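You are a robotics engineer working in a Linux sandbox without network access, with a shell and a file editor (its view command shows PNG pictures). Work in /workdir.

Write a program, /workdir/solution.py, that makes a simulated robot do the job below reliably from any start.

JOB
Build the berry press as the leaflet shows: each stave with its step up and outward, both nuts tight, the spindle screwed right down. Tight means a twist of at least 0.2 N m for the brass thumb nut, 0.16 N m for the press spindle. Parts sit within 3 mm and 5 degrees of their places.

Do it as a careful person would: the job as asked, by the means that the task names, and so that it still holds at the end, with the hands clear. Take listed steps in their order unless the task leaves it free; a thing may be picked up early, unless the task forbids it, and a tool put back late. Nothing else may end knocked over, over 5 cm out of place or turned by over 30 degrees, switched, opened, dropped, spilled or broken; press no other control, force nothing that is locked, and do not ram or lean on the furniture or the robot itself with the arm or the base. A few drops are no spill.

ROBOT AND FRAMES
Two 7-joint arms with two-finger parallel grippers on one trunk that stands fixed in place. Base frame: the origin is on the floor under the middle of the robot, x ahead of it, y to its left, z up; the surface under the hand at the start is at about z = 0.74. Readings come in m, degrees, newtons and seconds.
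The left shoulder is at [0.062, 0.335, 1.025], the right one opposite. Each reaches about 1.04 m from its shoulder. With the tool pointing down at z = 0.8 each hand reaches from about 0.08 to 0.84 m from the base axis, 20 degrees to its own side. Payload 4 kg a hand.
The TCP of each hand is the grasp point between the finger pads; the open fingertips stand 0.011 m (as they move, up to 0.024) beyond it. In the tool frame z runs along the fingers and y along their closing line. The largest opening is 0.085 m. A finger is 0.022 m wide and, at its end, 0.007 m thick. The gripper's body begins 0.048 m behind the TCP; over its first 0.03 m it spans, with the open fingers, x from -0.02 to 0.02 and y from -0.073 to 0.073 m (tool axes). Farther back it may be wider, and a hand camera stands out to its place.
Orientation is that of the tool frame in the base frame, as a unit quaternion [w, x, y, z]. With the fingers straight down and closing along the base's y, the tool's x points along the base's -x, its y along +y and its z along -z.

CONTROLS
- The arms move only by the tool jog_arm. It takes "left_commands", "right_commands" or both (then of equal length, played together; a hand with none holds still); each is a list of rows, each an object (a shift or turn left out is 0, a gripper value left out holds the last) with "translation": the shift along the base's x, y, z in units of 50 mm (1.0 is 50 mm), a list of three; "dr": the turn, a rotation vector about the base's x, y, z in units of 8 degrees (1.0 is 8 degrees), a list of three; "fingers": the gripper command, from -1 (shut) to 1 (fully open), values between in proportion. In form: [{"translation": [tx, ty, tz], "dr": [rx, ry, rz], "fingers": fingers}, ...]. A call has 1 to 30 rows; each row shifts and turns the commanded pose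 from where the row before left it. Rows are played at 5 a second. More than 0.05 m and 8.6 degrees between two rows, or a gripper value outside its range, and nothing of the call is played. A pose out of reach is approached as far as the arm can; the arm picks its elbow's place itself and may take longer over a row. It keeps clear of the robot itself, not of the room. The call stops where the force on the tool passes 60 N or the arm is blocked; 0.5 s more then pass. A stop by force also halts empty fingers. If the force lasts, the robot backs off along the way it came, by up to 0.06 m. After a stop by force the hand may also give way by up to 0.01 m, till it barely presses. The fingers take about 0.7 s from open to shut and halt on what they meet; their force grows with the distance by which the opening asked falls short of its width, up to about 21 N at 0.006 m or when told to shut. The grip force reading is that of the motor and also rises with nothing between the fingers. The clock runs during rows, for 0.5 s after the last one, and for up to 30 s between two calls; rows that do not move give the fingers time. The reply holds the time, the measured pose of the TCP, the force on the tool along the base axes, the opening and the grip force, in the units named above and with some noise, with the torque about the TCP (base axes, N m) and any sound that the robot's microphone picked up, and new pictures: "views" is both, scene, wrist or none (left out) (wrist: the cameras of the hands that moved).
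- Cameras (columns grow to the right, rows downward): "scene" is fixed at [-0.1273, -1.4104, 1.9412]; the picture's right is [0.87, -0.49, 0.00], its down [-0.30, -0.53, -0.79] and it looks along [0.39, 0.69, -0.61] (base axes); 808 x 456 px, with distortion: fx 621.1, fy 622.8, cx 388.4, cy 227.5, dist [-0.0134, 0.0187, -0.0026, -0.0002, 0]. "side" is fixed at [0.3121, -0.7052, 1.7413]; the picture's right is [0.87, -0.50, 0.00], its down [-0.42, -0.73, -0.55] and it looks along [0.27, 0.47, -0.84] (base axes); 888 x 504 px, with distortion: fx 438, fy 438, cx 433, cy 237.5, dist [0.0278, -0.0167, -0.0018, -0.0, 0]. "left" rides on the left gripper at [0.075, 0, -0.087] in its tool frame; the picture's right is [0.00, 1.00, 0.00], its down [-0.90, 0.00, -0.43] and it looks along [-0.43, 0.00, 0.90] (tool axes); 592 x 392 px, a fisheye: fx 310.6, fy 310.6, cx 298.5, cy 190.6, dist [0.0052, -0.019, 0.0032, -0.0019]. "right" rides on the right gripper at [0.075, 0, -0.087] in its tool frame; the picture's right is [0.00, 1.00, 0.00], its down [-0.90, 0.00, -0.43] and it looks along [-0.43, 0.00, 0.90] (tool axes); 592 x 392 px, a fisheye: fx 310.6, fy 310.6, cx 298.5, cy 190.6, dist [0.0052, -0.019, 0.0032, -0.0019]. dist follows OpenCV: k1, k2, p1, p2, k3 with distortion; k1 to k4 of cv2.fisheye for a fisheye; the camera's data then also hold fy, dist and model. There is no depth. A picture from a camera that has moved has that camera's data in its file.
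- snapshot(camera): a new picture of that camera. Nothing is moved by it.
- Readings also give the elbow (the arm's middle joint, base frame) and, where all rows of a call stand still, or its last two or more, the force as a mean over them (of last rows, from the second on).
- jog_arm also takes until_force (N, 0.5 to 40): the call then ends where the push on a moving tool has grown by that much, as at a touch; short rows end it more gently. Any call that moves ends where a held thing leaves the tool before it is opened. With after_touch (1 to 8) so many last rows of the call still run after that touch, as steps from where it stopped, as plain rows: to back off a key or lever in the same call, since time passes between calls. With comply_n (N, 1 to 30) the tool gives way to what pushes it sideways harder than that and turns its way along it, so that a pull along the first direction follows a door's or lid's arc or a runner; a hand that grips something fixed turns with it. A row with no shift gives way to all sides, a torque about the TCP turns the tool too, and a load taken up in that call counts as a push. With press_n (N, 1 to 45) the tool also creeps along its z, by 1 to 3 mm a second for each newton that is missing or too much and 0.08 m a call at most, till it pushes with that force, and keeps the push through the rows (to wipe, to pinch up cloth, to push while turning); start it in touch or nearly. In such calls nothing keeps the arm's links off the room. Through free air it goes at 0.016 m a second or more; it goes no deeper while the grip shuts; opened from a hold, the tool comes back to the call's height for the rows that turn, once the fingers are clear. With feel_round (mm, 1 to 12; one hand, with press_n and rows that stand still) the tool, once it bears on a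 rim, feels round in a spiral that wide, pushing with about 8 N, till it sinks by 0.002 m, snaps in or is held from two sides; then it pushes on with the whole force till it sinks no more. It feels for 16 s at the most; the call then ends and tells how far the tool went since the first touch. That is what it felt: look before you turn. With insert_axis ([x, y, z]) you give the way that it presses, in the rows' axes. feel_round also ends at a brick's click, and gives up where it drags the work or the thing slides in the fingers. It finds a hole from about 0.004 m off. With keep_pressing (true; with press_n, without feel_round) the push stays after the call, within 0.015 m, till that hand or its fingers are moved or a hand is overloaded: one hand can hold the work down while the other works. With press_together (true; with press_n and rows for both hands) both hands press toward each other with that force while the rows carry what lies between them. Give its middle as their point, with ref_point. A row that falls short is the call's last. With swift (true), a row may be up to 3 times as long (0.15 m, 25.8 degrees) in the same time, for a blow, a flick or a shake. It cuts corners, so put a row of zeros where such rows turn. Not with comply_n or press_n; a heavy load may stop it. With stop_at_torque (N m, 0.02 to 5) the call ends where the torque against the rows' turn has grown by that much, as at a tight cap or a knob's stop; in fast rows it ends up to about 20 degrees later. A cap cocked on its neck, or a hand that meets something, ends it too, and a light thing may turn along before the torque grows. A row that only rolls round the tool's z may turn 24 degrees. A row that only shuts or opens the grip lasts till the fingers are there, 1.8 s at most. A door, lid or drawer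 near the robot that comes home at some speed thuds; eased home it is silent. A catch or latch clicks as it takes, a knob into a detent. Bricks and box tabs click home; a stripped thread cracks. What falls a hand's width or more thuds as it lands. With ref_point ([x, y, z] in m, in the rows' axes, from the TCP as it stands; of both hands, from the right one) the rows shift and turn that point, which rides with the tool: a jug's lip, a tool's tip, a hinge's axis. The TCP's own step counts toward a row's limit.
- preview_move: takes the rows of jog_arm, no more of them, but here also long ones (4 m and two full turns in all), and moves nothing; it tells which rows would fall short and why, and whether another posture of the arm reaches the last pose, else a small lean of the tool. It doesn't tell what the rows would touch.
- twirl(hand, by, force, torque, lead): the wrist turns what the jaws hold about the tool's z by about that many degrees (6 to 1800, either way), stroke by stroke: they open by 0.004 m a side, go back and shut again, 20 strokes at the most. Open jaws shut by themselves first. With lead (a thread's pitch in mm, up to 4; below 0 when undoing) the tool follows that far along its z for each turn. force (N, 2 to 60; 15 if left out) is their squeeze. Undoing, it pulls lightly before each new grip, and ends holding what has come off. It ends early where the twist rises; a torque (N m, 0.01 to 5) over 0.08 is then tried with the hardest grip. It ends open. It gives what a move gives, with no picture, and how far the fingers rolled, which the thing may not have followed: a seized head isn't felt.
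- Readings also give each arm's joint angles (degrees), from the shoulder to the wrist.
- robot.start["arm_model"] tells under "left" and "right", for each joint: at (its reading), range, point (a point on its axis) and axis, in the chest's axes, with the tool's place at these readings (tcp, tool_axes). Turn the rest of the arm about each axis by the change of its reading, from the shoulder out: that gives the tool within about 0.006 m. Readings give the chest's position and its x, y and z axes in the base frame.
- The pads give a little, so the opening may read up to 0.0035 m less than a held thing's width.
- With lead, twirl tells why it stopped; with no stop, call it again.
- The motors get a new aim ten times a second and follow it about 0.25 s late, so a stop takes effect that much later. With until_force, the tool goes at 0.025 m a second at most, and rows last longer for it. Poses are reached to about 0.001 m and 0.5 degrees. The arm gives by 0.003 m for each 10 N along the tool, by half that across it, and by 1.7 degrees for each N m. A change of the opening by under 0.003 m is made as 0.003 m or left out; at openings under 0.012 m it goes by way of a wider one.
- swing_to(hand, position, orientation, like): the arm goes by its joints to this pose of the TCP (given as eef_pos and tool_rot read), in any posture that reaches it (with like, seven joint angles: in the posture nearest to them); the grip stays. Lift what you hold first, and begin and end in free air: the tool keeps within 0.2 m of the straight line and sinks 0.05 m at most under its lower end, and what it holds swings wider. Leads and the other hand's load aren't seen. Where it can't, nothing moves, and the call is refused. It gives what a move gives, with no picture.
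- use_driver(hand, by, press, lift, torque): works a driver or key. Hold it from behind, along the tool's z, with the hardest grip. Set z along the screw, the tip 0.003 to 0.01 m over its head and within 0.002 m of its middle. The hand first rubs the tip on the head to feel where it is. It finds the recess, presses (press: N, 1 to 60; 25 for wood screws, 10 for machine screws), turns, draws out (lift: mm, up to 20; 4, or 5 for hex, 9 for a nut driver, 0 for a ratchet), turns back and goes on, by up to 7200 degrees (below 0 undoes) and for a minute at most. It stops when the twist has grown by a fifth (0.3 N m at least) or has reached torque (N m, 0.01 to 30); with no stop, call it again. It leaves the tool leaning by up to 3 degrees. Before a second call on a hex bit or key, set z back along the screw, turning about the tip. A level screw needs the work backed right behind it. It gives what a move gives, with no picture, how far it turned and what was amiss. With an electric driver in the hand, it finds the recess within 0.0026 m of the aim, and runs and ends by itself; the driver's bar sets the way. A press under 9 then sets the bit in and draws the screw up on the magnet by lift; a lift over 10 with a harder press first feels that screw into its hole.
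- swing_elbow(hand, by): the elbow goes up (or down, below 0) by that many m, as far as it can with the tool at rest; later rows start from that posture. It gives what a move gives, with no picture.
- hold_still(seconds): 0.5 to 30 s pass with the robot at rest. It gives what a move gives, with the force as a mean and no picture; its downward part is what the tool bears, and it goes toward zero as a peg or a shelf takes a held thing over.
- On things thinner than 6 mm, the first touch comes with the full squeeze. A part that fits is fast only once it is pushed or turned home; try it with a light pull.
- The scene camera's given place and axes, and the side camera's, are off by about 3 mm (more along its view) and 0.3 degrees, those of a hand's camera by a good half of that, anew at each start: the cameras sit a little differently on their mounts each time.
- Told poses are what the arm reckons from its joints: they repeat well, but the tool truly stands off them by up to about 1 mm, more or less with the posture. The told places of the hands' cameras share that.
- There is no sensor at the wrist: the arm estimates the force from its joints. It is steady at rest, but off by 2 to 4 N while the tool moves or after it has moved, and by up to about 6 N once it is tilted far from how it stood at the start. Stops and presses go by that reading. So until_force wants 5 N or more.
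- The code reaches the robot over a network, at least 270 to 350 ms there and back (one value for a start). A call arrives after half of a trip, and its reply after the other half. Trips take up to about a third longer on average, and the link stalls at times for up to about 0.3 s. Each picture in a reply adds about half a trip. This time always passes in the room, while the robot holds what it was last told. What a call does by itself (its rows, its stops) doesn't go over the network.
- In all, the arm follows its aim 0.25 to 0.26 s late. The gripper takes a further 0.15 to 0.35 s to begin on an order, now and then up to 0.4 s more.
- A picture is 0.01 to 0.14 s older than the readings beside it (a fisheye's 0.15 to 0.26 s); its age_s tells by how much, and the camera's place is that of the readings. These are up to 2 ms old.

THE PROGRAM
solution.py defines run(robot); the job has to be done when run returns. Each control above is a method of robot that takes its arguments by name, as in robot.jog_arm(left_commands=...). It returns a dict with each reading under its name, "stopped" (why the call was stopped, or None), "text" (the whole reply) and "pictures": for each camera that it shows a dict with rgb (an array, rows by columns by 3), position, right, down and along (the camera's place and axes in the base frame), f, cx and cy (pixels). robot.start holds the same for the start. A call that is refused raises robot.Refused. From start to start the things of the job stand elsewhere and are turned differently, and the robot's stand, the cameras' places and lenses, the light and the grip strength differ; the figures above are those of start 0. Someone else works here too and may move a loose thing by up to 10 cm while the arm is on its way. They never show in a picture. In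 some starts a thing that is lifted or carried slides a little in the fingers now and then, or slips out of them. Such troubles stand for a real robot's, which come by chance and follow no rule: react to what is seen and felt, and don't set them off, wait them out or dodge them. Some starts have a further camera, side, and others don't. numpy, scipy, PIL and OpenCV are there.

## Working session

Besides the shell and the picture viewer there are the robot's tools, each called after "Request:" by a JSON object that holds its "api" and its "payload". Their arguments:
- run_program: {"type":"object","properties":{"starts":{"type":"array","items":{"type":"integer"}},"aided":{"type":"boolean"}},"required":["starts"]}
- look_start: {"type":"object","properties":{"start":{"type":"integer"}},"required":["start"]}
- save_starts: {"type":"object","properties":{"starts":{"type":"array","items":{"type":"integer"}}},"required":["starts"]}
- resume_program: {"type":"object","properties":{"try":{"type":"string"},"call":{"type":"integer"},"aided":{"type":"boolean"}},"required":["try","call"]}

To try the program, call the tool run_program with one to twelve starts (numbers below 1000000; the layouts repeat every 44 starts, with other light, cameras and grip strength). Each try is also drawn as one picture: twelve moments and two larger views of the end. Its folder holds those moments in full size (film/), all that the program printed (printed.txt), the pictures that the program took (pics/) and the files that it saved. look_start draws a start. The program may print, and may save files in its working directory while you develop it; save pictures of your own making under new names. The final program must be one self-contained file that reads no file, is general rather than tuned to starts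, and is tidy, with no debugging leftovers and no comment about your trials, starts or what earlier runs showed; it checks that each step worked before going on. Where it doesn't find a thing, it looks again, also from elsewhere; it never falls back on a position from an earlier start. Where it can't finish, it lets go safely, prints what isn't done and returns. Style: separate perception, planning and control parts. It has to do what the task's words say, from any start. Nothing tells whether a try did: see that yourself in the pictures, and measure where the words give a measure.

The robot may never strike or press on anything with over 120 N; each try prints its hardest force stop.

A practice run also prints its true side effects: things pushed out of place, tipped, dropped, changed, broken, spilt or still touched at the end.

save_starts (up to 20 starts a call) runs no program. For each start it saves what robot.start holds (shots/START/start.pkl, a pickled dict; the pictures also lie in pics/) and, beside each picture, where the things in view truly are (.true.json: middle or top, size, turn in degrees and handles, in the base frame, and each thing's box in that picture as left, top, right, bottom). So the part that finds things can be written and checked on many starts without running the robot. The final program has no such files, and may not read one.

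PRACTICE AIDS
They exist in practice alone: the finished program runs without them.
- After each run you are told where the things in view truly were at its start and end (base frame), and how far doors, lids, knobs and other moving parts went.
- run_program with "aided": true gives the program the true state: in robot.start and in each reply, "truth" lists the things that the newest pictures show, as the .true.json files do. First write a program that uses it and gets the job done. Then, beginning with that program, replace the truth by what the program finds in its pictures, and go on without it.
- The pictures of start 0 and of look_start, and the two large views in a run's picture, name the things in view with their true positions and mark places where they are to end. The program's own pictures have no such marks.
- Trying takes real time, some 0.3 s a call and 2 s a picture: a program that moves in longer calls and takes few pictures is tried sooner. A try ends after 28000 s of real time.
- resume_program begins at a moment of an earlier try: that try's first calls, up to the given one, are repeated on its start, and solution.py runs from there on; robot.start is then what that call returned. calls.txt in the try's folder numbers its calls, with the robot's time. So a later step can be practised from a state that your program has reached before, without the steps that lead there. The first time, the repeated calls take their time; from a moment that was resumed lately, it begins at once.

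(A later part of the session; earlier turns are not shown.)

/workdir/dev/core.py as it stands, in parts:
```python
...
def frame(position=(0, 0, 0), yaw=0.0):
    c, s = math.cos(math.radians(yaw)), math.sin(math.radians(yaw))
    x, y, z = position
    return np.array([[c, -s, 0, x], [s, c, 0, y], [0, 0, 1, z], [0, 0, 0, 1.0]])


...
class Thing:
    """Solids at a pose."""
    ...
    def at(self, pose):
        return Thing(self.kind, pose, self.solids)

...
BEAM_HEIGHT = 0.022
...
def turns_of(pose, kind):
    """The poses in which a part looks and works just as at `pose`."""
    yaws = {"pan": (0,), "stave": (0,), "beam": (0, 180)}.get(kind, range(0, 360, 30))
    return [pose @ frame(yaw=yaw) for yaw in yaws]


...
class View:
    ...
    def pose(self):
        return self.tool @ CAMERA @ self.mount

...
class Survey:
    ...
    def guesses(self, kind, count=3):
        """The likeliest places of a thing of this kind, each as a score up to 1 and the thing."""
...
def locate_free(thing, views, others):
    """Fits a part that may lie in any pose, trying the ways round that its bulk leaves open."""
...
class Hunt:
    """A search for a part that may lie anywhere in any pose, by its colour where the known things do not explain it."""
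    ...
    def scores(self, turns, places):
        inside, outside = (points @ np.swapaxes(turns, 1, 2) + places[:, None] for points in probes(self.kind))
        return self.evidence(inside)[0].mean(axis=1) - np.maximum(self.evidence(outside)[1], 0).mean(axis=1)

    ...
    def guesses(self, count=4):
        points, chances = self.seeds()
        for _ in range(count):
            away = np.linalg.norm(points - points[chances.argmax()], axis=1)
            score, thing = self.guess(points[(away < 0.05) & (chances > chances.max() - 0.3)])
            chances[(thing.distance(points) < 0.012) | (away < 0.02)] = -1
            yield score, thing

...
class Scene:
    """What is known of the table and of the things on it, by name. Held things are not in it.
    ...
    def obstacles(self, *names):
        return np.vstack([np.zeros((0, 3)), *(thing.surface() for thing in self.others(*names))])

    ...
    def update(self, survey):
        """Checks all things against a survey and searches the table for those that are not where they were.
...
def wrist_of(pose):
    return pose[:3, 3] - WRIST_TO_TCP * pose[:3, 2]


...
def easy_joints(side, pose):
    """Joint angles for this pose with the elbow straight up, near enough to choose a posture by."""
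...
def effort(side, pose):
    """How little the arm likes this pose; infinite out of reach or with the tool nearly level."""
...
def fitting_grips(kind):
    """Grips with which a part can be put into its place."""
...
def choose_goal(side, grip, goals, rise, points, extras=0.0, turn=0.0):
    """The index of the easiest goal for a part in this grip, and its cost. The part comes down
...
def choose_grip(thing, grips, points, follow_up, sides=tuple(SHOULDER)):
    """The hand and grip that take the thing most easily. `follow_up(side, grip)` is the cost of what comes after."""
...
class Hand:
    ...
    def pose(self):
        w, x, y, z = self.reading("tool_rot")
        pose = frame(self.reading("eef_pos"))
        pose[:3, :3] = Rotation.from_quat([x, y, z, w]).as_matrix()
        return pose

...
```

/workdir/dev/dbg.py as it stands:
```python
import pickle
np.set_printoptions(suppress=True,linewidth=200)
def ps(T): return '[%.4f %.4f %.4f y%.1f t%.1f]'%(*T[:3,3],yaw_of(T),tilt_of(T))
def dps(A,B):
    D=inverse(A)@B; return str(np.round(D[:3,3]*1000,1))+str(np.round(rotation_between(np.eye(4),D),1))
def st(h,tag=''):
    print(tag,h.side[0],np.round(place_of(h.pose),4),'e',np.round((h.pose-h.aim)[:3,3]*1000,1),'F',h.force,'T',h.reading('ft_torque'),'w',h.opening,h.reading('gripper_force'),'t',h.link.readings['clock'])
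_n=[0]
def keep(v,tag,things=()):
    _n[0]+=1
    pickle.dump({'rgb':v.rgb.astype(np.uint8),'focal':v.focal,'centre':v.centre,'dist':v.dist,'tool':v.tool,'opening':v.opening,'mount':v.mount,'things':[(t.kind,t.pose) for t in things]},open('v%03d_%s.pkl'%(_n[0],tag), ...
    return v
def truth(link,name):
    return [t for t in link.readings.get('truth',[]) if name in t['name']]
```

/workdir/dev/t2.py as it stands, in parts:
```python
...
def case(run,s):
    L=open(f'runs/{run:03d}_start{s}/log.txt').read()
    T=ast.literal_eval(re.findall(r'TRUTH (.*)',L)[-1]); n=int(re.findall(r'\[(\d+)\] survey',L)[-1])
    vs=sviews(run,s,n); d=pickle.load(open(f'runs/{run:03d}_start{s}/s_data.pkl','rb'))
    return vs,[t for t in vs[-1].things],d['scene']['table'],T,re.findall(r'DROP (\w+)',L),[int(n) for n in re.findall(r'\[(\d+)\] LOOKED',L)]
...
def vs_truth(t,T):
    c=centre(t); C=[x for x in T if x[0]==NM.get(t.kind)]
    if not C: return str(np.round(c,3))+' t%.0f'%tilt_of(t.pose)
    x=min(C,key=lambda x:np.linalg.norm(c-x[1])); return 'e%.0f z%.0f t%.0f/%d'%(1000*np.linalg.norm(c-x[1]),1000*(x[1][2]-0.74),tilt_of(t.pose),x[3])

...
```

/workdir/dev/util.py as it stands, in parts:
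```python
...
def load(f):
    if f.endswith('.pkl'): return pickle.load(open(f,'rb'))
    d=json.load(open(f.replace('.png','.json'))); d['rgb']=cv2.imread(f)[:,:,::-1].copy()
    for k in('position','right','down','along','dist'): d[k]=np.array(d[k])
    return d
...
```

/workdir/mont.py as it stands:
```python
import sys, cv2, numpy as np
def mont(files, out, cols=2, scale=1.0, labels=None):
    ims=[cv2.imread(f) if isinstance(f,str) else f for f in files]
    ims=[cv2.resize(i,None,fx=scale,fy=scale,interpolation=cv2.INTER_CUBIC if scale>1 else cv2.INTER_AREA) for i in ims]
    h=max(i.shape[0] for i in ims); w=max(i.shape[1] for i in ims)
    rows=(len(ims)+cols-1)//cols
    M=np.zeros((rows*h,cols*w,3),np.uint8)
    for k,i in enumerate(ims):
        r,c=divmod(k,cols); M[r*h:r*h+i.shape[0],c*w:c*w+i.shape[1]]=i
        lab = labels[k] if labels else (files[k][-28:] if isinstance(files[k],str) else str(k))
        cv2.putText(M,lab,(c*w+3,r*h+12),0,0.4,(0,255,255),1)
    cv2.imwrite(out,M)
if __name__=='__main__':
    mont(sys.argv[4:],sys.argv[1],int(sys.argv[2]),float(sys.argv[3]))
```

```bash
cd /workdir; sleep 100; cat /tmp/o57; for s in 4 10 12 20; do echo == $s; grep -h "DROP\|TRUTH" runs/058_start$s/log.txt | tail -10 | cut -c1-700; done
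```

```text
== 4
[323] TRUTH [('press base', [0.441, -0.08, 0.836], 24.0, 0), ('juice pan', [0.448, -0.095, 0.783], 24.0, 0), ('basket stave', [0.566, -0.338, 0.792], -83.0, 0), ('basket stave', [0.572, -0.379, 0.792], -83.0, 0), ('basket stave', [0.577, -0.421, 0.792], -83.0, 0), ('basket stave', [0.582, -0.463, 0.792], -83.0, 0), ('basket stave', [0.588, -0.504, 0.792], -83.0, 0), ('basket stave', [0.618, -0.331, 0.792], -83.0, 0), ('basket stave', [0.623, -0.373, 0.792], -83.0, 0), ('basket stave', [0.629, -0.414, 0.792], -83.0, 0), ('basket stave', [0.634, -0.456, 0.792], -83.0, 0), ('basket stave', [0.639, -0.497, 0.792], -83.0, 0), ('green hoop', [0.534, 0.313, 0.748], 41.0, 0), ('press stamp', [0.335,
[339] DROP post 2 share 0.43 [0.3717 0.0770 0.9594 y-31.5 t0.8] None
[349] TRUTH [('press base', [0.441, -0.08, 0.836], 24.0, 0), ('juice pan', [0.448, -0.095, 0.783], 24.0, 0), ('basket stave', [0.566, -0.338, 0.792], -83.0, 0), ('basket stave', [0.572, -0.379, 0.792], -83.0, 0), ('basket stave', [0.577, -0.421, 0.792], -83.0, 0), ('basket stave', [0.582, -0.463, 0.792], -83.0, 0), ('basket stave', [0.588, -0.504, 0.792], -83.0, 0), ('basket stave', [0.618, -0.331, 0.792], -83.0, 0), ('basket stave', [0.623, -0.373, 0.792], -83.0, 0), ('basket stave', [0.629, -0.414, 0.792], -83.0, 0), ('basket stave', [0.634, -0.456, 0.792], -83.0, 0), ('basket stave', [0.639, -0.497, 0.792], -83.0, 0), ('green hoop', [0.534, 0.313, 0.748], 41.0, 0), ('press stamp', [0.314,
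[368] DROP nut 1 share 0.60 [0.4899 -0.1452 0.9333 y17.0 t0.1] None
[378] TRUTH [('press base', [0.441, -0.08, 0.836], 24.0, 0), ('juice pan', [0.448, -0.095, 0.783], 24.0, 0), ('basket stave', [0.566, -0.338, 0.792], -83.0, 0), ('basket stave', [0.572, -0.379, 0.792], -83.0, 0), ('basket stave', [0.577, -0.421, 0.792], -83.0, 0), ('basket stave', [0.582, -0.463, 0.792], -83.0, 0), ('basket stave', [0.588, -0.504, 0.792], -83.0, 0), ('basket stave', [0.618, -0.331, 0.792], -83.0, 0), ('basket stave', [0.623, -0.373, 0.792], -83.0, 0), ('basket stave', [0.629, -0.414, 0.792], -83.0, 0), ('basket stave', [0.634, -0.456, 0.792], -83.0, 0), ('basket stave', [0.639, -0.497, 0.792], -83.0, 0), ('green hoop', [0.534, 0.313, 0.748], 41.0, 0), ('press stamp', [0.314,
[394] DROP nut 2 share 0.76 [0.3644 -0.1522 0.9480 y20.0 t0.2] None
[404] TRUTH [('press base', [0.441, -0.08, 0.836], 24.0, 0), ('juice pan', [0.448, -0.095, 0.783], 24.0, 0), ('basket stave', [0.566, -0.338, 0.792], -83.0, 0), ('basket stave', [0.572, -0.379, 0.792], -83.0, 0), ('basket stave', [0.577, -0.421, 0.792], -83.0, 0), ('basket stave', [0.582, -0.463, 0.792], -83.0, 0), ('basket stave', [0.588, -0.504, 0.792], -83.0, 0), ('basket stave', [0.618, -0.331, 0.792], -83.0, 0), ('basket stave', [0.623, -0.373, 0.792], -83.0, 0), ('basket stave', [0.629, -0.414, 0.792], -83.0, 0), ('basket stave', [0.634, -0.456, 0.792], -83.0, 0), ('basket stave', [0.639, -0.497, 0.792], -83.0, 0), ('green hoop', [0.534, 0.313, 0.748], 41.0, 0), ('press stamp', [0.314,
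[422] DROP spindle share 0.75 [0.4565 -0.2057 0.9302 y116.0 t23.1] None
[432] TRUTH [('press base', [0.441, -0.08, 0.836], 24.0, 0), ('juice pan', [0.448, -0.095, 0.783], 24.0, 0), ('basket stave', [0.566, -0.338, 0.792], -83.0, 0), ('basket stave', [0.572, -0.379, 0.792], -83.0, 0), ('basket stave', [0.577, -0.421, 0.792], -83.0, 0), ('basket stave', [0.582, -0.463, 0.792], -83.0, 0), ('basket stave', [0.588, -0.504, 0.792], -83.0, 0), ('basket stave', [0.618, -0.331, 0.792], -83.0, 0), ('basket stave', [0.623, -0.373, 0.792], -83.0, 0), ('basket stave', [0.629, -0.414, 0.792], -83.0, 0), ('basket stave', [0.634, -0.456, 0.792], -83.0, 0), ('basket stave', [0.639, -0.497, 0.792], -83.0, 0), ('green hoop', [0.534, 0.313, 0.748], 41.0, 0), ('press stamp', [0.314,
[459] TRUTH [('press base', [0.441, -0.08, 0.836], 24.0, 0), ('juice pan', [0.448, -0.095, 0.783], 24.0, 0), ('basket stave', [0.566, -0.338, 0.792], -83.0, 0), ('basket stave', [0.572, -0.379, 0.792], -83.0, 0), ('basket stave', [0.577, -0.421, 0.792], -83.0, 0), ('basket stave', [0.582, -0.463, 0.792], -83.0, 0), ('basket stave', [0.588, -0.504, 0.792], -83.0, 0), ('basket stave', [0.618, -0.331, 0.792], -83.0, 0), ('basket stave', [0.623, -0.373, 0.792], -83.0, 0), ('basket stave', [0.629, -0.414, 0.792], -83.0, 0), ('basket stave', [0.634, -0.456, 0.792], -83.0, 0), ('basket stave', [0.639, -0.497, 0.792], -83.0, 0), ('green hoop', [0.534, 0.313, 0.748], 41.0, 0), ('press stamp', [0.314,
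== 10
[273] TRUTH [('press base', [0.509, 0.004, 0.836], -81.0, 0), ('juice pan', [0.494, 0.002, 0.783], -81.0, 0), ('basket stave', [0.602, -0.219, 0.792], -81.0, 0), ('basket stave', [0.609, -0.261, 0.792], -81.0, 0), ('basket stave', [0.616, -0.302, 0.792], -81.0, 0), ('basket stave', [0.622, -0.344, 0.792], -81.0, 0), ('basket stave', [0.629, -0.385, 0.792], -81.0, 0), ('basket stave', [0.654, -0.211, 0.792], -81.0, 0), ('basket stave', [0.66, -0.253, 0.792], -81.0, 0), ('basket stave', [0.667, -0.294, 0.792], -81.0, 0), ('basket stave', [0.674, -0.336, 0.792], -81.0, 0), ('basket stave', [0.68, -0.377, 0.792], -81.0, 0), ('green hoop', [0.476, 0.136, 0.772], -6.0, 23), ('press stamp', [0.508,
[291] DROP post 1 share 0.66 [0.5754 0.1804 0.9592 y-13.6 t0.4] None
[301] TRUTH [('press base', [0.509, 0.004, 0.836], -81.0, 0), ('juice pan', [0.494, 0.002, 0.783], -81.0, 0), ('basket stave', [0.602, -0.219, 0.792], -81.0, 0), ('basket stave', [0.609, -0.261, 0.792], -81.0, 0), ('basket stave', [0.616, -0.302, 0.792], -81.0, 0), ('basket stave', [0.622, -0.344, 0.792], -81.0, 0), ('basket stave', [0.629, -0.385, 0.792], -81.0, 0), ('basket stave', [0.654, -0.211, 0.792], -81.0, 0), ('basket stave', [0.66, -0.253, 0.792], -81.0, 0), ('basket stave', [0.667, -0.294, 0.792], -81.0, 0), ('basket stave', [0.674, -0.336, 0.792], -81.0, 0), ('basket stave', [0.68, -0.377, 0.792], -81.0, 0), ('green hoop', [0.476, 0.136, 0.772], -6.0, 23), ('press stamp', [0.508,
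[320] DROP nut 1 share 0.33 [0.4676 -0.2176 0.9124 y17.1 t0.3] None
[330] TRUTH [('press base', [0.509, 0.004, 0.836], -81.0, 0), ('juice pan', [0.494, 0.002, 0.783], -81.0, 0), ('basket stave', [0.602, -0.219, 0.792], -81.0, 0), ('basket stave', [0.609, -0.261, 0.792], -81.0, 0), ('basket stave', [0.616, -0.302, 0.792], -81.0, 0), ('basket stave', [0.622, -0.344, 0.792], -81.0, 0), ('basket stave', [0.629, -0.385, 0.792], -81.0, 0), ('basket stave', [0.654, -0.211, 0.792], -81.0, 0), ('basket stave', [0.66, -0.253, 0.792], -81.0, 0), ('basket stave', [0.667, -0.294, 0.792], -81.0, 0), ('basket stave', [0.674, -0.336, 0.792], -81.0, 0), ('basket stave', [0.68, -0.377, 0.792], -81.0, 0), ('green hoop', [0.476, 0.136, 0.772], -6.0, 23), ('press stamp', [0.508,
[345] DROP nut 2 share 0.76 [0.4956 0.0309 0.9598 y7.3 t0.2] None
[355] TRUTH [('press base', [0.509, 0.004, 0.836], -81.0, 0), ('juice pan', [0.494, 0.002, 0.783], -81.0, 0), ('basket stave', [0.602, -0.219, 0.792], -81.0, 0), ('basket stave', [0.609, -0.261, 0.792], -81.0, 0), ('basket stave', [0.616, -0.302, 0.792], -81.0, 0), ('basket stave', [0.622, -0.344, 0.792], -81.0, 0), ('basket stave', [0.629, -0.385, 0.792], -81.0, 0), ('basket stave', [0.654, -0.211, 0.792], -81.0, 0), ('basket stave', [0.66, -0.253, 0.792], -81.0, 0), ('basket stave', [0.667, -0.294, 0.792], -81.0, 0), ('basket stave', [0.674, -0.336, 0.792], -81.0, 0), ('basket stave', [0.68, -0.377, 0.792], -81.0, 0), ('green hoop', [0.476, 0.136, 0.772], -6.0, 23), ('press stamp', [0.508,
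[371] DROP spindle share 0.47 [0.5558 -0.2349 0.9764 y-88.1 t67.6] None
[381] TRUTH [('press base', [0.509, 0.004, 0.836], -81.0, 0), ('juice pan', [0.494, 0.002, 0.783], -81.0, 0), ('basket stave', [0.602, -0.219, 0.792], -81.0, 0), ('basket stave', [0.609, -0.261, 0.792], -81.0, 0), ('basket stave', [0.616, -0.302, 0.792], -81.0, 0), ('basket stave', [0.622, -0.344, 0.792], -81.0, 0), ('basket stave', [0.629, -0.385, 0.792], -81.0, 0), ('basket stave', [0.654, -0.211, 0.792], -81.0, 0), ('basket stave', [0.66, -0.253, 0.792], -81.0, 0), ('basket stave', [0.667, -0.294, 0.792], -81.0, 0), ('basket stave', [0.674, -0.336, 0.792], -81.0, 0), ('basket stave', [0.68, -0.377, 0.792], -81.0, 0), ('green hoop', [0.476, 0.136, 0.772], -6.0, 23), ('press stamp', [0.508,
[408] TRUTH [('press base', [0.509, 0.004, 0.836], -81.0, 0), ('juice pan', [0.494, 0.002, 0.783], -81.0, 0), ('basket stave', [0.602, -0.219, 0.792], -81.0, 0), ('basket stave', [0.609, -0.261, 0.792], -81.0, 0), ('basket stave', [0.616, -0.302, 0.792], -81.0, 0), ('basket stave', [0.622, -0.344, 0.792], -81.0, 0), ('basket stave', [0.629, -0.385, 0.792], -81.0, 0), ('basket stave', [0.654, -0.211, 0.792], -81.0, 0), ('basket stave', [0.66, -0.253, 0.792], -81.0, 0), ('basket stave', [0.667, -0.294, 0.792], -81.0, 0), ('basket stave', [0.674, -0.336, 0.792], -81.0, 0), ('basket stave', [0.68, -0.377, 0.792], -81.0, 0), ('green hoop', [0.476, 0.136, 0.772], -6.0, 23), ('press stamp', [0.508,
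== 12
[308] TRUTH [('press base', [0.49, 0.02, 0.836], -84.0, 0), ('juice pan', [0.476, 0.018, 0.783], -84.0, 0), ('basket stave', [0.636, -0.2, 0.792], -74.0, 0), ('basket stave', [0.647, -0.24, 0.792], -74.0, 0), ('basket stave', [0.659, -0.281, 0.792], -74.0, 0), ('basket stave', [0.67, -0.321, 0.792], -74.0, 0), ('basket stave', [0.681, -0.362, 0.792], -74.0, 0), ('basket stave', [0.686, -0.186, 0.792], -74.0, 0), ('basket stave', [0.697, -0.226, 0.792], -74.0, 0), ('basket stave', [0.709, -0.267, 0.792], -74.0, 0), ('basket stave', [0.72, -0.307, 0.792], -74.0, 0), ('basket stave', [0.731, -0.348, 0.792], -74.0, 0), ('green hoop', [0.172, 0.107, 0.054], -64.0, 0), ('press stamp', [0.499, 0.29
[326] DROP post 2 share 0.35 [0.5310 0.2973 0.9600 y-7.3 t0.3] None
[336] TRUTH [('press base', [0.49, 0.02, 0.836], -84.0, 0), ('juice pan', [0.476, 0.018, 0.783], -84.0, 0), ('basket stave', [0.636, -0.2, 0.792], -74.0, 0), ('basket stave', [0.647, -0.24, 0.792], -74.0, 0), ('basket stave', [0.659, -0.281, 0.792], -74.0, 0), ('basket stave', [0.67, -0.321, 0.792], -74.0, 0), ('basket stave', [0.681, -0.362, 0.792], -74.0, 0), ('basket stave', [0.686, -0.186, 0.792], -74.0, 0), ('basket stave', [0.697, -0.226, 0.792], -74.0, 0), ('basket stave', [0.709, -0.267, 0.792], -74.0, 0), ('basket stave', [0.72, -0.307, 0.792], -74.0, 0), ('basket stave', [0.731, -0.348, 0.792], -74.0, 0), ('green hoop', [0.172, 0.107, 0.054], -64.0, 0), ('press stamp', [0.499, 0.29
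[353] DROP nut 2 share 0.77 [0.5018 -0.0806 0.9567 y5.7 t0.7] None
[363] TRUTH [('press base', [0.49, 0.02, 0.836], -84.0, 0), ('juice pan', [0.476, 0.018, 0.783], -84.0, 0), ('basket stave', [0.636, -0.2, 0.792], -74.0, 0), ('basket stave', [0.647, -0.24, 0.792], -74.0, 0), ('basket stave', [0.659, -0.281, 0.792], -74.0, 0), ('basket stave', [0.67, -0.321, 0.792], -74.0, 0), ('basket stave', [0.681, -0.362, 0.792], -74.0, 0), ('basket stave', [0.686, -0.186, 0.792], -74.0, 0), ('basket stave', [0.697, -0.226, 0.792], -74.0, 0), ('basket stave', [0.709, -0.267, 0.792], -74.0, 0), ('basket stave', [0.72, -0.307, 0.792], -74.0, 0), ('basket stave', [0.731, -0.348, 0.792], -74.0, 0), ('green hoop', [0.172, 0.107, 0.054], -64.0, 0), ('press stamp', [0.499, 0.29
[380] DROP nut 1 share 0.66 [0.4958 0.0422 0.9582 y4.3 t0.3] None
[390] TRUTH [('press base', [0.49, 0.02, 0.836], -84.0, 0), ('juice pan', [0.476, 0.018, 0.783], -84.0, 0), ('basket stave', [0.636, -0.2, 0.792], -74.0, 0), ('basket stave', [0.647, -0.24, 0.792], -74.0, 0), ('basket stave', [0.659, -0.281, 0.792], -74.0, 0), ('basket stave', [0.67, -0.321, 0.792], -74.0, 0), ('basket stave', [0.681, -0.362, 0.792], -74.0, 0), ('basket stave', [0.686, -0.186, 0.792], -74.0, 0), ('basket stave', [0.697, -0.226, 0.792], -74.0, 0), ('basket stave', [0.709, -0.267, 0.792], -74.0, 0), ('basket stave', [0.72, -0.307, 0.792], -74.0, 0), ('basket stave', [0.731, -0.348, 0.792], -74.0, 0), ('green hoop', [0.172, 0.107, 0.054], -64.0, 0), ('press stamp', [0.499, 0.29
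[404] DROP spindle share 0.82 [0.4817 -0.0291 0.9366 y93.7 t11.8] None
[414] TRUTH [('press base', [0.49, 0.02, 0.836], -84.0, 0), ('juice pan', [0.475, 0.018, 0.783], -84.0, 0), ('basket stave', [0.636, -0.2, 0.792], -74.0, 0), ('basket stave', [0.647, -0.24, 0.792], -74.0, 0), ('basket stave', [0.659, -0.281, 0.792], -74.0, 0), ('basket stave', [0.67, -0.321, 0.792], -74.0, 0), ('basket stave', [0.681, -0.362, 0.792], -74.0, 0), ('basket stave', [0.686, -0.186, 0.792], -74.0, 0), ('basket stave', [0.697, -0.226, 0.792], -74.0, 0), ('basket stave', [0.709, -0.267, 0.792], -74.0, 0), ('basket stave', [0.72, -0.307, 0.792], -74.0, 0), ('basket stave', [0.731, -0.348, 0.792], -74.0, 0), ('green hoop', [0.172, 0.107, 0.054], -64.0, 0), ('press stamp', [0.499, 0.29
[440] TRUTH [('press base', [0.49, 0.02, 0.836], -84.0, 0), ('juice pan', [0.475, 0.018, 0.783], -84.0, 0), ('basket stave', [0.636, -0.2, 0.792], -74.0, 0), ('basket stave', [0.647, -0.24, 0.792], -74.0, 0), ('basket stave', [0.659, -0.281, 0.792], -74.0, 0), ('basket stave', [0.67, -0.321, 0.792], -74.0, 0), ('basket stave', [0.681, -0.362, 0.792], -74.0, 0), ('basket stave', [0.686, -0.186, 0.792], -74.0, 0), ('basket stave', [0.697, -0.226, 0.792], -74.0, 0), ('basket stave', [0.709, -0.267, 0.792], -74.0, 0), ('basket stave', [0.72, -0.307, 0.792], -74.0, 0), ('basket stave', [0.731, -0.348, 0.792], -74.0, 0), ('green hoop', [0.172, 0.107, 0.054], -64.0, 0), ('press stamp', [0.499, 0.29
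== 20
[266] TRUTH [('press base', [0.49, -0.02, 0.836], -99.0, 0), ('juice pan', [0.475, -0.018, 0.783], -99.0, 0), ('basket stave', [0.641, -0.22, 0.792], -93.0, 0), ('basket stave', [0.638, -0.262, 0.792], -93.0, 0), ('basket stave', [0.636, -0.304, 0.792], -93.0, 0), ('basket stave', [0.634, -0.346, 0.792], -93.0, 0), ('basket stave', [0.632, -0.388, 0.792], -93.0, 0), ('basket stave', [0.692, -0.223, 0.792], -93.0, 0), ('basket stave', [0.69, -0.265, 0.792], -93.0, 0), ('basket stave', [0.688, -0.307, 0.792], -93.0, 0), ('basket stave', [0.686, -0.349, 0.792], -93.0, 0), ('basket stave', [0.684, -0.391, 0.792], -93.0, 0), ('green hoop', [0.465, 0.212, 0.748], -113.0, 0), ('press stamp', [0.55,
[285] DROP post 2 share 0.82 [0.4727 -0.0799 0.9589 y-35.4 t0.6] None
[295] TRUTH [('press base', [0.49, -0.02, 0.836], -99.0, 0), ('juice pan', [0.475, -0.018, 0.783], -99.0, 0), ('basket stave', [0.641, -0.22, 0.792], -93.0, 0), ('basket stave', [0.638, -0.262, 0.792], -93.0, 0), ('basket stave', [0.636, -0.304, 0.792], -93.0, 0), ('basket stave', [0.634, -0.346, 0.792], -93.0, 0), ('basket stave', [0.632, -0.388, 0.792], -93.0, 0), ('basket stave', [0.692, -0.223, 0.792], -93.0, 0), ('basket stave', [0.69, -0.265, 0.792], -93.0, 0), ('basket stave', [0.688, -0.307, 0.792], -93.0, 0), ('basket stave', [0.686, -0.349, 0.792], -93.0, 0), ('basket stave', [0.684, -0.391, 0.792], -93.0, 0), ('green hoop', [0.465, 0.212, 0.748], -113.0, 0), ('press stamp', [0.55,
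[311] DROP stamp share 0.48 [0.5199 0.0835 0.9590 y-3.4 t0.2] None
[321] TRUTH [('press base', [0.49, -0.02, 0.836], -99.0, 0), ('juice pan', [0.475, -0.018, 0.783], -99.0, 0), ('basket stave', [0.641, -0.22, 0.792], -93.0, 0), ('basket stave', [0.638, -0.262, 0.792], -93.0, 0), ('basket stave', [0.636, -0.304, 0.792], -93.0, 0), ('basket stave', [0.634, -0.346, 0.792], -93.0, 0), ('basket stave', [0.632, -0.388, 0.792], -93.0, 0), ('basket stave', [0.692, -0.223, 0.792], -93.0, 0), ('basket stave', [0.69, -0.265, 0.792], -93.0, 0), ('basket stave', [0.688, -0.307, 0.792], -93.0, 0), ('basket stave', [0.686, -0.349, 0.792], -93.0, 0), ('basket stave', [0.684, -0.391, 0.792], -93.0, 0), ('green hoop', [0.465, 0.212, 0.748], -113.0, 0), ('press stamp', [0.646
[340] DROP beam share 0.44 [0.5137 -0.2926 0.9602 y40.4 t0.3] None
[350] TRUTH [('press base', [0.49, -0.02, 0.836], -99.0, 0), ('juice pan', [0.475, -0.018, 0.783], -99.0, 0), ('basket stave', [0.641, -0.22, 0.792], -93.0, 0), ('basket stave', [0.639, -0.262, 0.792], -93.0, 0), ('basket stave', [0.636, -0.304, 0.792], -93.0, 0), ('basket stave', [0.634, -0.346, 0.792], -93.0, 0), ('basket stave', [0.632, -0.388, 0.792], -93.0, 0), ('basket stave', [0.693, -0.223, 0.792], -93.0, 0), ('basket stave', [0.69, -0.265, 0.792], -93.0, 0), ('basket stave', [0.688, -0.307, 0.792], -93.0, 0), ('basket stave', [0.686, -0.349, 0.792], -93.0, 0), ('basket stave', [0.684, -0.391, 0.792], -93.0, 0), ('green hoop', [0.465, 0.212, 0.748], -113.0, 0), ('press stamp', [0.646
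[370] DROP post 1 share 0.81 [0.5385 0.0775 0.9588 y-7.1 t0.4] None
[380] TRUTH [('press base', [0.49, -0.02, 0.836], -99.0, 0), ('juice pan', [0.475, -0.018, 0.783], -99.0, 0), ('basket stave', [0.641, -0.22, 0.792], -93.0, 0), ('basket stave', [0.639, -0.262, 0.792], -93.0, 0), ('basket stave', [0.636, -0.304, 0.792], -93.0, 0), ('basket stave', [0.634, -0.346, 0.792], -93.0, 0), ('basket stave', [0.632, -0.388, 0.792], -93.0, 0), ('basket stave', [0.693, -0.223, 0.792], -93.0, 0), ('basket stave', [0.69, -0.265, 0.792], -93.0, 0), ('basket stave', [0.688, -0.307, 0.792], -93.0, 0), ('basket stave', [0.686, -0.349, 0.792], -93.0, 0), ('basket stave', [0.684, -0.391, 0.792], -93.0, 0), ('green hoop', [0.465, 0.212, 0.748], -113.0, 0), ('press stamp', [0.646
[435] TRUTH [('press base', [0.49, -0.02, 0.836], -99.0, 0), ('juice pan', [0.475, -0.018, 0.783], -99.0, 0), ('basket stave', [0.641, -0.22, 0.792], -93.0, 0), ('basket stave', [0.639, -0.262, 0.792], -93.0, 0), ('basket stave', [0.636, -0.304, 0.792], -93.0, 0), ('basket stave', [0.634, -0.346, 0.792], -93.0, 0), ('basket stave', [0.632, -0.388, 0.792], -93.0, 0), ('basket stave', [0.693, -0.223, 0.792], -93.0, 0), ('basket stave', [0.69, -0.265, 0.792], -93.0, 0), ('basket stave', [0.688, -0.307, 0.792], -93.0, 0), ('basket stave', [0.686, -0.349, 0.792], -93.0, 0), ('basket stave', [0.684, -0.391, 0.792], -93.0, 0), ('green hoop', [0.465, 0.212, 0.748], -113.0, 0), ('press stamp', [0.646
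```

```bash
cd /workdir/dev; cat /tmp/o57; cat > t5.py <<'E'
from t2 import *
for s in (4,10,12,20):
    vs,known,table,T,drops,ns=case(58,s)
    print(s,drops,[t.kind[:3] for t in known if t.kind!='stave'],[(x[0][6:9],x[1],x[3]) for x in T if x[0][6:9] in('hoo','sta','pos') and 'stave' not in x[0]])
E
python3 t5.py; pgrep -f t2.py
```

```text
4 ['post', 'stamp', 'beam', 'post', 'nut', 'nut', 'spindle'] ['bas', 'lea', 'rac', 'hoo', 'blo', 'pan'] [('hoo', [0.534, 0.313, 0.748], 0), ('sta', [0.314, 0.158, 0.766], 105), ('pos', [0.492, 0.092, 0.754], 90), ('pos', [0.307, 0.049, 0.754], 90)]
10 ['hoop', 'post', 'stamp', 'beam', 'post', 'nut', 'nut', 'spindle'] ['bas', 'lea', 'rac', 'blo', 'pan'] [('hoo', [0.476, 0.136, 0.772], 23), ('sta', [0.508, 0.027, 0.838], 0), ('pos', [0.663, 0.236, 0.754], 90), ('pos', [0.501, 0.217, 0.754], 90)]
12 ['hoop', 'post', 'stamp', 'beam', 'post', 'nut', 'nut', 'spindle'] ['bas', 'lea', 'rac', 'blo', 'pan'] [('hoo', [0.172, 0.107, 0.054], 0), ('sta', [0.499, 0.293, 0.766], 105), ('pos', [0.164, 0.363, 0.014], 90), ('pos', [0.534, 0.307, 0.802], 0)]
20 ['hoop', 'post', 'stamp', 'beam', 'post'] ['bas', 'lea', 'rac', 'blo', 'spi', 'nut', 'nut', 'pan'] [('hoo', [0.465, 0.212, 0.748], 0), ('sta', [0.646, 0.277, 0.766], 105), ('pos', [0.535, 0.079, 0.83], 0), ('pos', [0.523, -0.018, 0.809], 85)]
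8973
8975
```

```bash
cd /workdir/dev; cat > t5.py <<'E'
from t2 import *
def dbg(run,s,kind):
    vs,known,table,T,drops,ns=case(run,s); vs=vs+[at(run,ns[-1]-k,s) for k in (0,2,4)]
    H=Hunt(vs,kind,known,table)
    for score,g in H.guesses():
        fit=locate_free(g,vs,known); sc=H.scores(fit.pose[None,:3,:3],fit.pose[None,:3,3])[0]
        print(s,kind,'%.2f'%score,vs_truth(g,T),'->',vs_truth(g.at(fit.pose),T),'%.2f'%fit.support,fit.count,'%.2f'%sc,flush=True)
if __name__=='__main__':
  for a in sys.argv[2:]: s,k=a.split(':'); dbg(int(sys.argv[1]),int(s),k)
E
python3 t5.py 58 20:hoop 10:hoop 4:stamp 10:stamp; cat /tmp/o57
```

```text
20 hoop 0.28 e488 z8 t137/0 -> e489 z8 t139/0 0.28 572 0.25
20 hoop 0.30 e494 z8 t139/0 -> e496 z8 t122/0 0.33 559 -0.10
20 hoop 0.30 e492 z8 t135/0 -> e504 z8 t119/0 0.32 570 0.05
20 hoop 0.29 e493 z8 t44/0 -> e498 z8 t47/0 0.29 552 0.06
10 hoop 0.21 e162 z32 t115/23 -> e163 z32 t116/23 0.23 605 0.07
10 hoop 0.24 e166 z32 t94/23 -> e162 z32 t90/23 0.28 549 0.05
10 hoop 0.21 e160 z32 t116/23 -> e166 z32 t116/23 0.25 601 0.13
10 hoop 0.22 e163 z32 t81/23 -> e165 z32 t78/23 0.28 564 0.00
4 stamp -0.18 e254 z26 t132/105 -> e250 z26 t120/105 0.24 329 -0.34
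4 stamp -0.20 e135 z26 t123/105 -> e140 z26 t128/105 0.22 509 -0.25
4 stamp 0.50 e3 z26 t104/105 -> e1 z26 t104/105 0.83 439 0.44
4 stamp 0.50 e2 z26 t107/105 -> e1 z26 t104/105 0.83 439 0.44
10 stamp 0.12 e276 z98 t138/0 -> e278 z98 t147/0 0.26 392 0.03
10 stamp 0.30 e213 z98 t99/0 -> e216 z98 t100/0 0.37 483 0.14
10 stamp 0.27 e213 z98 t89/0 -> e219 z98 t90/0 0.40 462 0.15
10 stamp 0.15 e279 z98 t87/0 -> e281 z98 t93/0 0.37 466 0.12
```

```bash
cd /workdir
cat /tmp/o57; grep -v TRUTH runs/056_start6/log.txt | grep -n "step 23" ; grep -v TRUTH runs/056_start6/log.txt | sed -n '/step 23/,$p' | head -24 | cut -c1-220; tail -60 runs/056_start6/calls.txt | head -5 | cut -c1-200
```

```text
4
   100s
   stave  e2 z6 t87/90
   stave  e1 z75 t0/0
   stave  e1 z97 t0/0
   stave  e2 z71 t0/0
   stave  e2 z71 t0/0
   stave  NONE
10
   88s
   stave  e3 z6 t91/90
   stave  e1 z52 t0/0
   stave  e3 z58 t90/88
   stave  NONE
   stave  NONE
   stave  NONE
12
   96s
   stave  e2 z6 t90/90
   stave  e3 z6 t99/90
   stave  e2 z6 t90/90
   stave  e10 z34 t111/90
   stave  e1 z6 t90/90
   stave  NONE
15
   89s
   stave  e0 z6 t90/90
   stave  e1 z10 t90/90
   stave  e0 z6 t90/90
   stave  e3 z34 t90/90
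   stave  e1 z47 t0/0
   stave  NONE
20
   95s
   stave  e1 z6 t90/90
   stave  e1 z61 t85/83
   stave  e0 z38 t90/90
   stave  e0 z6 t90/90
   stave  NONE
   stave  NONE
334:[906] == step 23 starting the spindle
340:[945] == step 23 starting the spindle
346:[984] == step 23 starting the spindle
352:[1022] == step 23 starting the spindle
358:[1059] == step 23 starting the spindle
364:[1098] == step 23 starting the spindle
370:[1136] == step 23 starting the spindle
376:[1173] == step 23 starting the spindle
[906] == step 23 starting the spindle
[913] locate beam 2 [-1.  -0.8  0. ][0.  0.  0.1] 0.63 519 <measure
[916] TROUBLE the left hand falls short of its aim < obtain take reach_for travel move
[917] touch [0. 0. 0.] False went -2.8 [0.3068 -0.3709 0.8912 y-10.2 t140.8] [-0.5 -2.2  1.3]
[921] touch [0. 0. 0.] False went 0.0 [0.2399 -0.4998 1.0797 y-44.9 t179.9] [-0.1  0.9  0.8]
[945] survey  MISSING []
[945] == step 23 starting the spindle
[952] locate beam 2 [0.1 0.1 0. ][ 0.   0.  -0.1] 0.58 520 <measure
[955] TROUBLE the left hand falls short of its aim < obtain take reach_for travel move
[956] touch [0. 0. 0.] False went 0.4 [0.3070 -0.3716 0.8907 y-10.5 t140.9] [-0.1 -3.  -0.4]
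[960] touch [0. 0. 0.] False went 0.0 [0.2399 -0.4999 1.0803 y-45.0 t179.8] [ 1.3 -0.1 -0.2]
[984] survey  MISSING []
[984] == step 23 starting the spindle
[991] locate beam 2 [-0.  0.  0.][0. 0. 0.] 0.67 523 <measure
[994] TROUBLE the left hand falls short of its aim < obtain take reach_for travel move
[995] touch [0. 0. 0.] False went 0.9 [0.3070 -0.3714 0.8923 y-9.9 t140.8] [ 0.1 -2.8  0.7]
[999] touch [0. 0. 0.] False went 0.0 [0.2400 -0.5002 1.0802 y-44.9 t179.8] [ 0.2 -0.2 -0.6]
[1022] survey  MISSING []
[1022] == step 23 starting the spindle
[1028] locate beam 2 [-0.1 -0.3  0. ][0. 0. 0.] 0.69 521 <measure
[1031] TROUBLE the left hand falls short of its aim < obtain take reach_for travel move
[1032] touch [0. 0. 0.] False went -1.2 [0.3094 -0.3652 0.8971 y-10.1 t141.7] [ 0.1 -2.   0.1]
[1035] touch [0. 0. 0.] False went 0.0 [0.2402 -0.4997 1.0796 y-45.2 t179.6] [ 0.2  1.6 -1.2]
[1059] survey  MISSING []
1129 2492.6 s jog_arm
1130 2494.7 s jog_arm
1131 2497.5 s jog_arm
1132 2498.7 s jog_arm
1133 2501.7 s jog_arm
```

```bash
cd /workdir/dev; cat > t6.py <<'E'
from vu import *
d=pickle.load(open('runs/056_start6/s_22.pkl','rb'))
S=Scene(); S.things={n:Thing(k,p) for n,(k,p) in d['things'].items()}; S.__dict__.update(d['scene'])
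th=S['spindle']; print(ps(th.pose), ps(S['block'].pose)); pts=S.obstacles('spindle')
goals=[S['beam'].pose@p for p in turns_of(frame((0,0,BEAM_HEIGHT)),'spindle')]
pl=lambda s,g:choose_goal(s,g,goals,0.03,pts,turn=-24)
side,grip=choose_grip(th,fitting_grips('spindle'),pts,lambda s,g:pl(s,g)[1])
T=th.pose@grip.pose; print(side,ps(T),wrist_of(T),np.round(easy_joints(side,T)),effort(side,T),pl(side,grip))
print(pickle.load(open('shots/6/start.pkl','rb'))['arm_model']['left'])
E
python3 t6.py | cut -c1-1500
```

```text
[0.3831 -0.4135 0.7460 y168.4 t86.7] [0.4240 -0.4274 0.7400 y-0.6 t0.0]
left [0.3304 -0.4027 0.7681 y-11.6 t138.3] [ 0.12878795 -0.36113566  0.9991941 ] [ 84.  76.   0.  38.  47.  61. -95.] 0.6257328484015314 (np.int64(5), np.float64(0.3563500701139155))
{'at': [-8.89, 31.77, -48.3, 76.55, 23.45, 81.67, 141.81], 'range': [[-175.0, 175.0], [-126.0, 126.0], [-175.0, 175.0], [2.0, 145.0], [-175.0, 175.0], [-117.0, 117.0], [-175.0, 175.0]], 'point': [[0.06, 0.33, -0.1284], [0.0592, 0.3353, 0.0], [0.1676, 0.3587, 0.1789], [0.2737, 0.371, 0.3602], [0.4323, 0.2383, 0.3329], [0.5144, 0.1732, 0.3178], [0.5146, 0.1729, 0.1503]], 'axis': [[0.0, 0.0, -1.0], [-0.1545, 0.988, 0.0], [0.5202, 0.0813, 0.8501], [0.5244, 0.7553, -0.3932], [0.7766, -0.6136, -0.143], [0.62, 0.7846, 0.0007], [0.002, -0.0007, -1.0]], 'slides': [False, False, False, False, False, False, False], 'tcp': [0.5149, 0.1728, 0.0083], 'tool_axes': [[-1.0, 0.0022, -0.002], [0.0022, 1.0, -0.0007], [0.002, -0.0007, -1.0]]}
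```

```bash
cd /workdir; cat > dev/sup.py <<'E'
import re,glob,sys,collections,numpy as np
D=collections.defaultdict(list)
for r in sys.argv[1:]:
  for f in sorted(glob.glob(f'/workdir/runs/{int(r):03d}_start*/log.txt')):
    for l in open(f):
        m=re.match(r'\[(\d+)\] (locate\w*) (\w+) \d+ .* ([\d.]+) (\d+) <(\w+)',l)
        if m: D[(m[2],m[3],m[6])].append((float(m[4]),f.split('/')[-2].replace('start','')+':'+m[1]))
        m=re.match(r'\[(\d+)\] presence (\w+) ([\d.]+)',l)
        if m: D[('presence',m[2],'')].append((float(m[3]),f.split('/')[-2].replace('start','')+':'+m[1]))
for k in sorted(D):
    v=sorted(D[k]); print(*k,len(v),'med %.2f'%np.median([a for a,_ in v]),' '.join('%.2f@%s'%x for x in v[:4] if x[0]<0.5).replace('0.','.'))
E
python3 dev/sup.py 56 57 58
```

```text
locate base line_up 68 med 0.79 .39@056_27:116 .48@056_22:192
locate base measure 164 med 0.72 .38@056_4:120 .38@056_4:247 .38@056_4:279 .38@056_4:88
locate beam line_up 3 med 0.96 
locate beam measure 45 med 0.81 .04@056_20:47
locate hoop measure 16 med 0.73 .34@058_4:240 .44@058_20:246 .47@056_20:439 .48@056_30:516
locate nut measure 24 med 1.00 .00@056_10:954 .31@058_20:389 .34@058_20:400
locate pan line_up 14 med 1.00 .00@056_10:793
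locate pan measure 247 med 1.00 .08@058_4:100
locate post measure 27 med 0.89 
locate spindle measure 9 med 0.61 .14@058_20:407 .42@058_4:412
locate stamp measure 12 med 0.72 
locate stave measure 167 med 0.93 .31@056_22:608 .36@056_22:638 .41@056_22:727
locate_hanging beam drop_in 6 med 0.76 
locate_hanging hoop drop_in 24 med 0.59 
locate_held beam measure_load 71 med 0.95 
locate_held hoop measure_load 27 med 0.90 
locate_held nut measure_load 37 med 0.90 .45@056_30:770 .48@056_15:70 .49@056_6:795 .49@056_6:855
locate_held pan measure_load 56 med 1.00 
locate_held post measure_load 56 med 0.69 .26@056_10:879 .28@056_10:821 .30@056_7:784 .30@056_7:813
locate_held spindle measure_load 16 med 0.49 .31@056_20:705 .38@056_10:1105 .38@058_12:403 .39@056_20:707
locate_held stamp measure_load 20 med 0.84 
locate_held stave measure_load 196 med 0.82 .32@056_22:462 .35@056_22:404 .36@056_22:276 .37@056_22:434
locate_on_axis nut measure_on_thread 57 med 0.90 .20@056_15:679 .24@056_30:778 .26@056_30:715
locate_on_axis spindle measure_on_thread 40 med 0.75 
presence pan  24 med 1.00 
presence post  12 med 0.60 .33@056_30:636 .35@056_30:610
presence stamp  6 med 0.71 
presence stave  118 med 0.74 
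```

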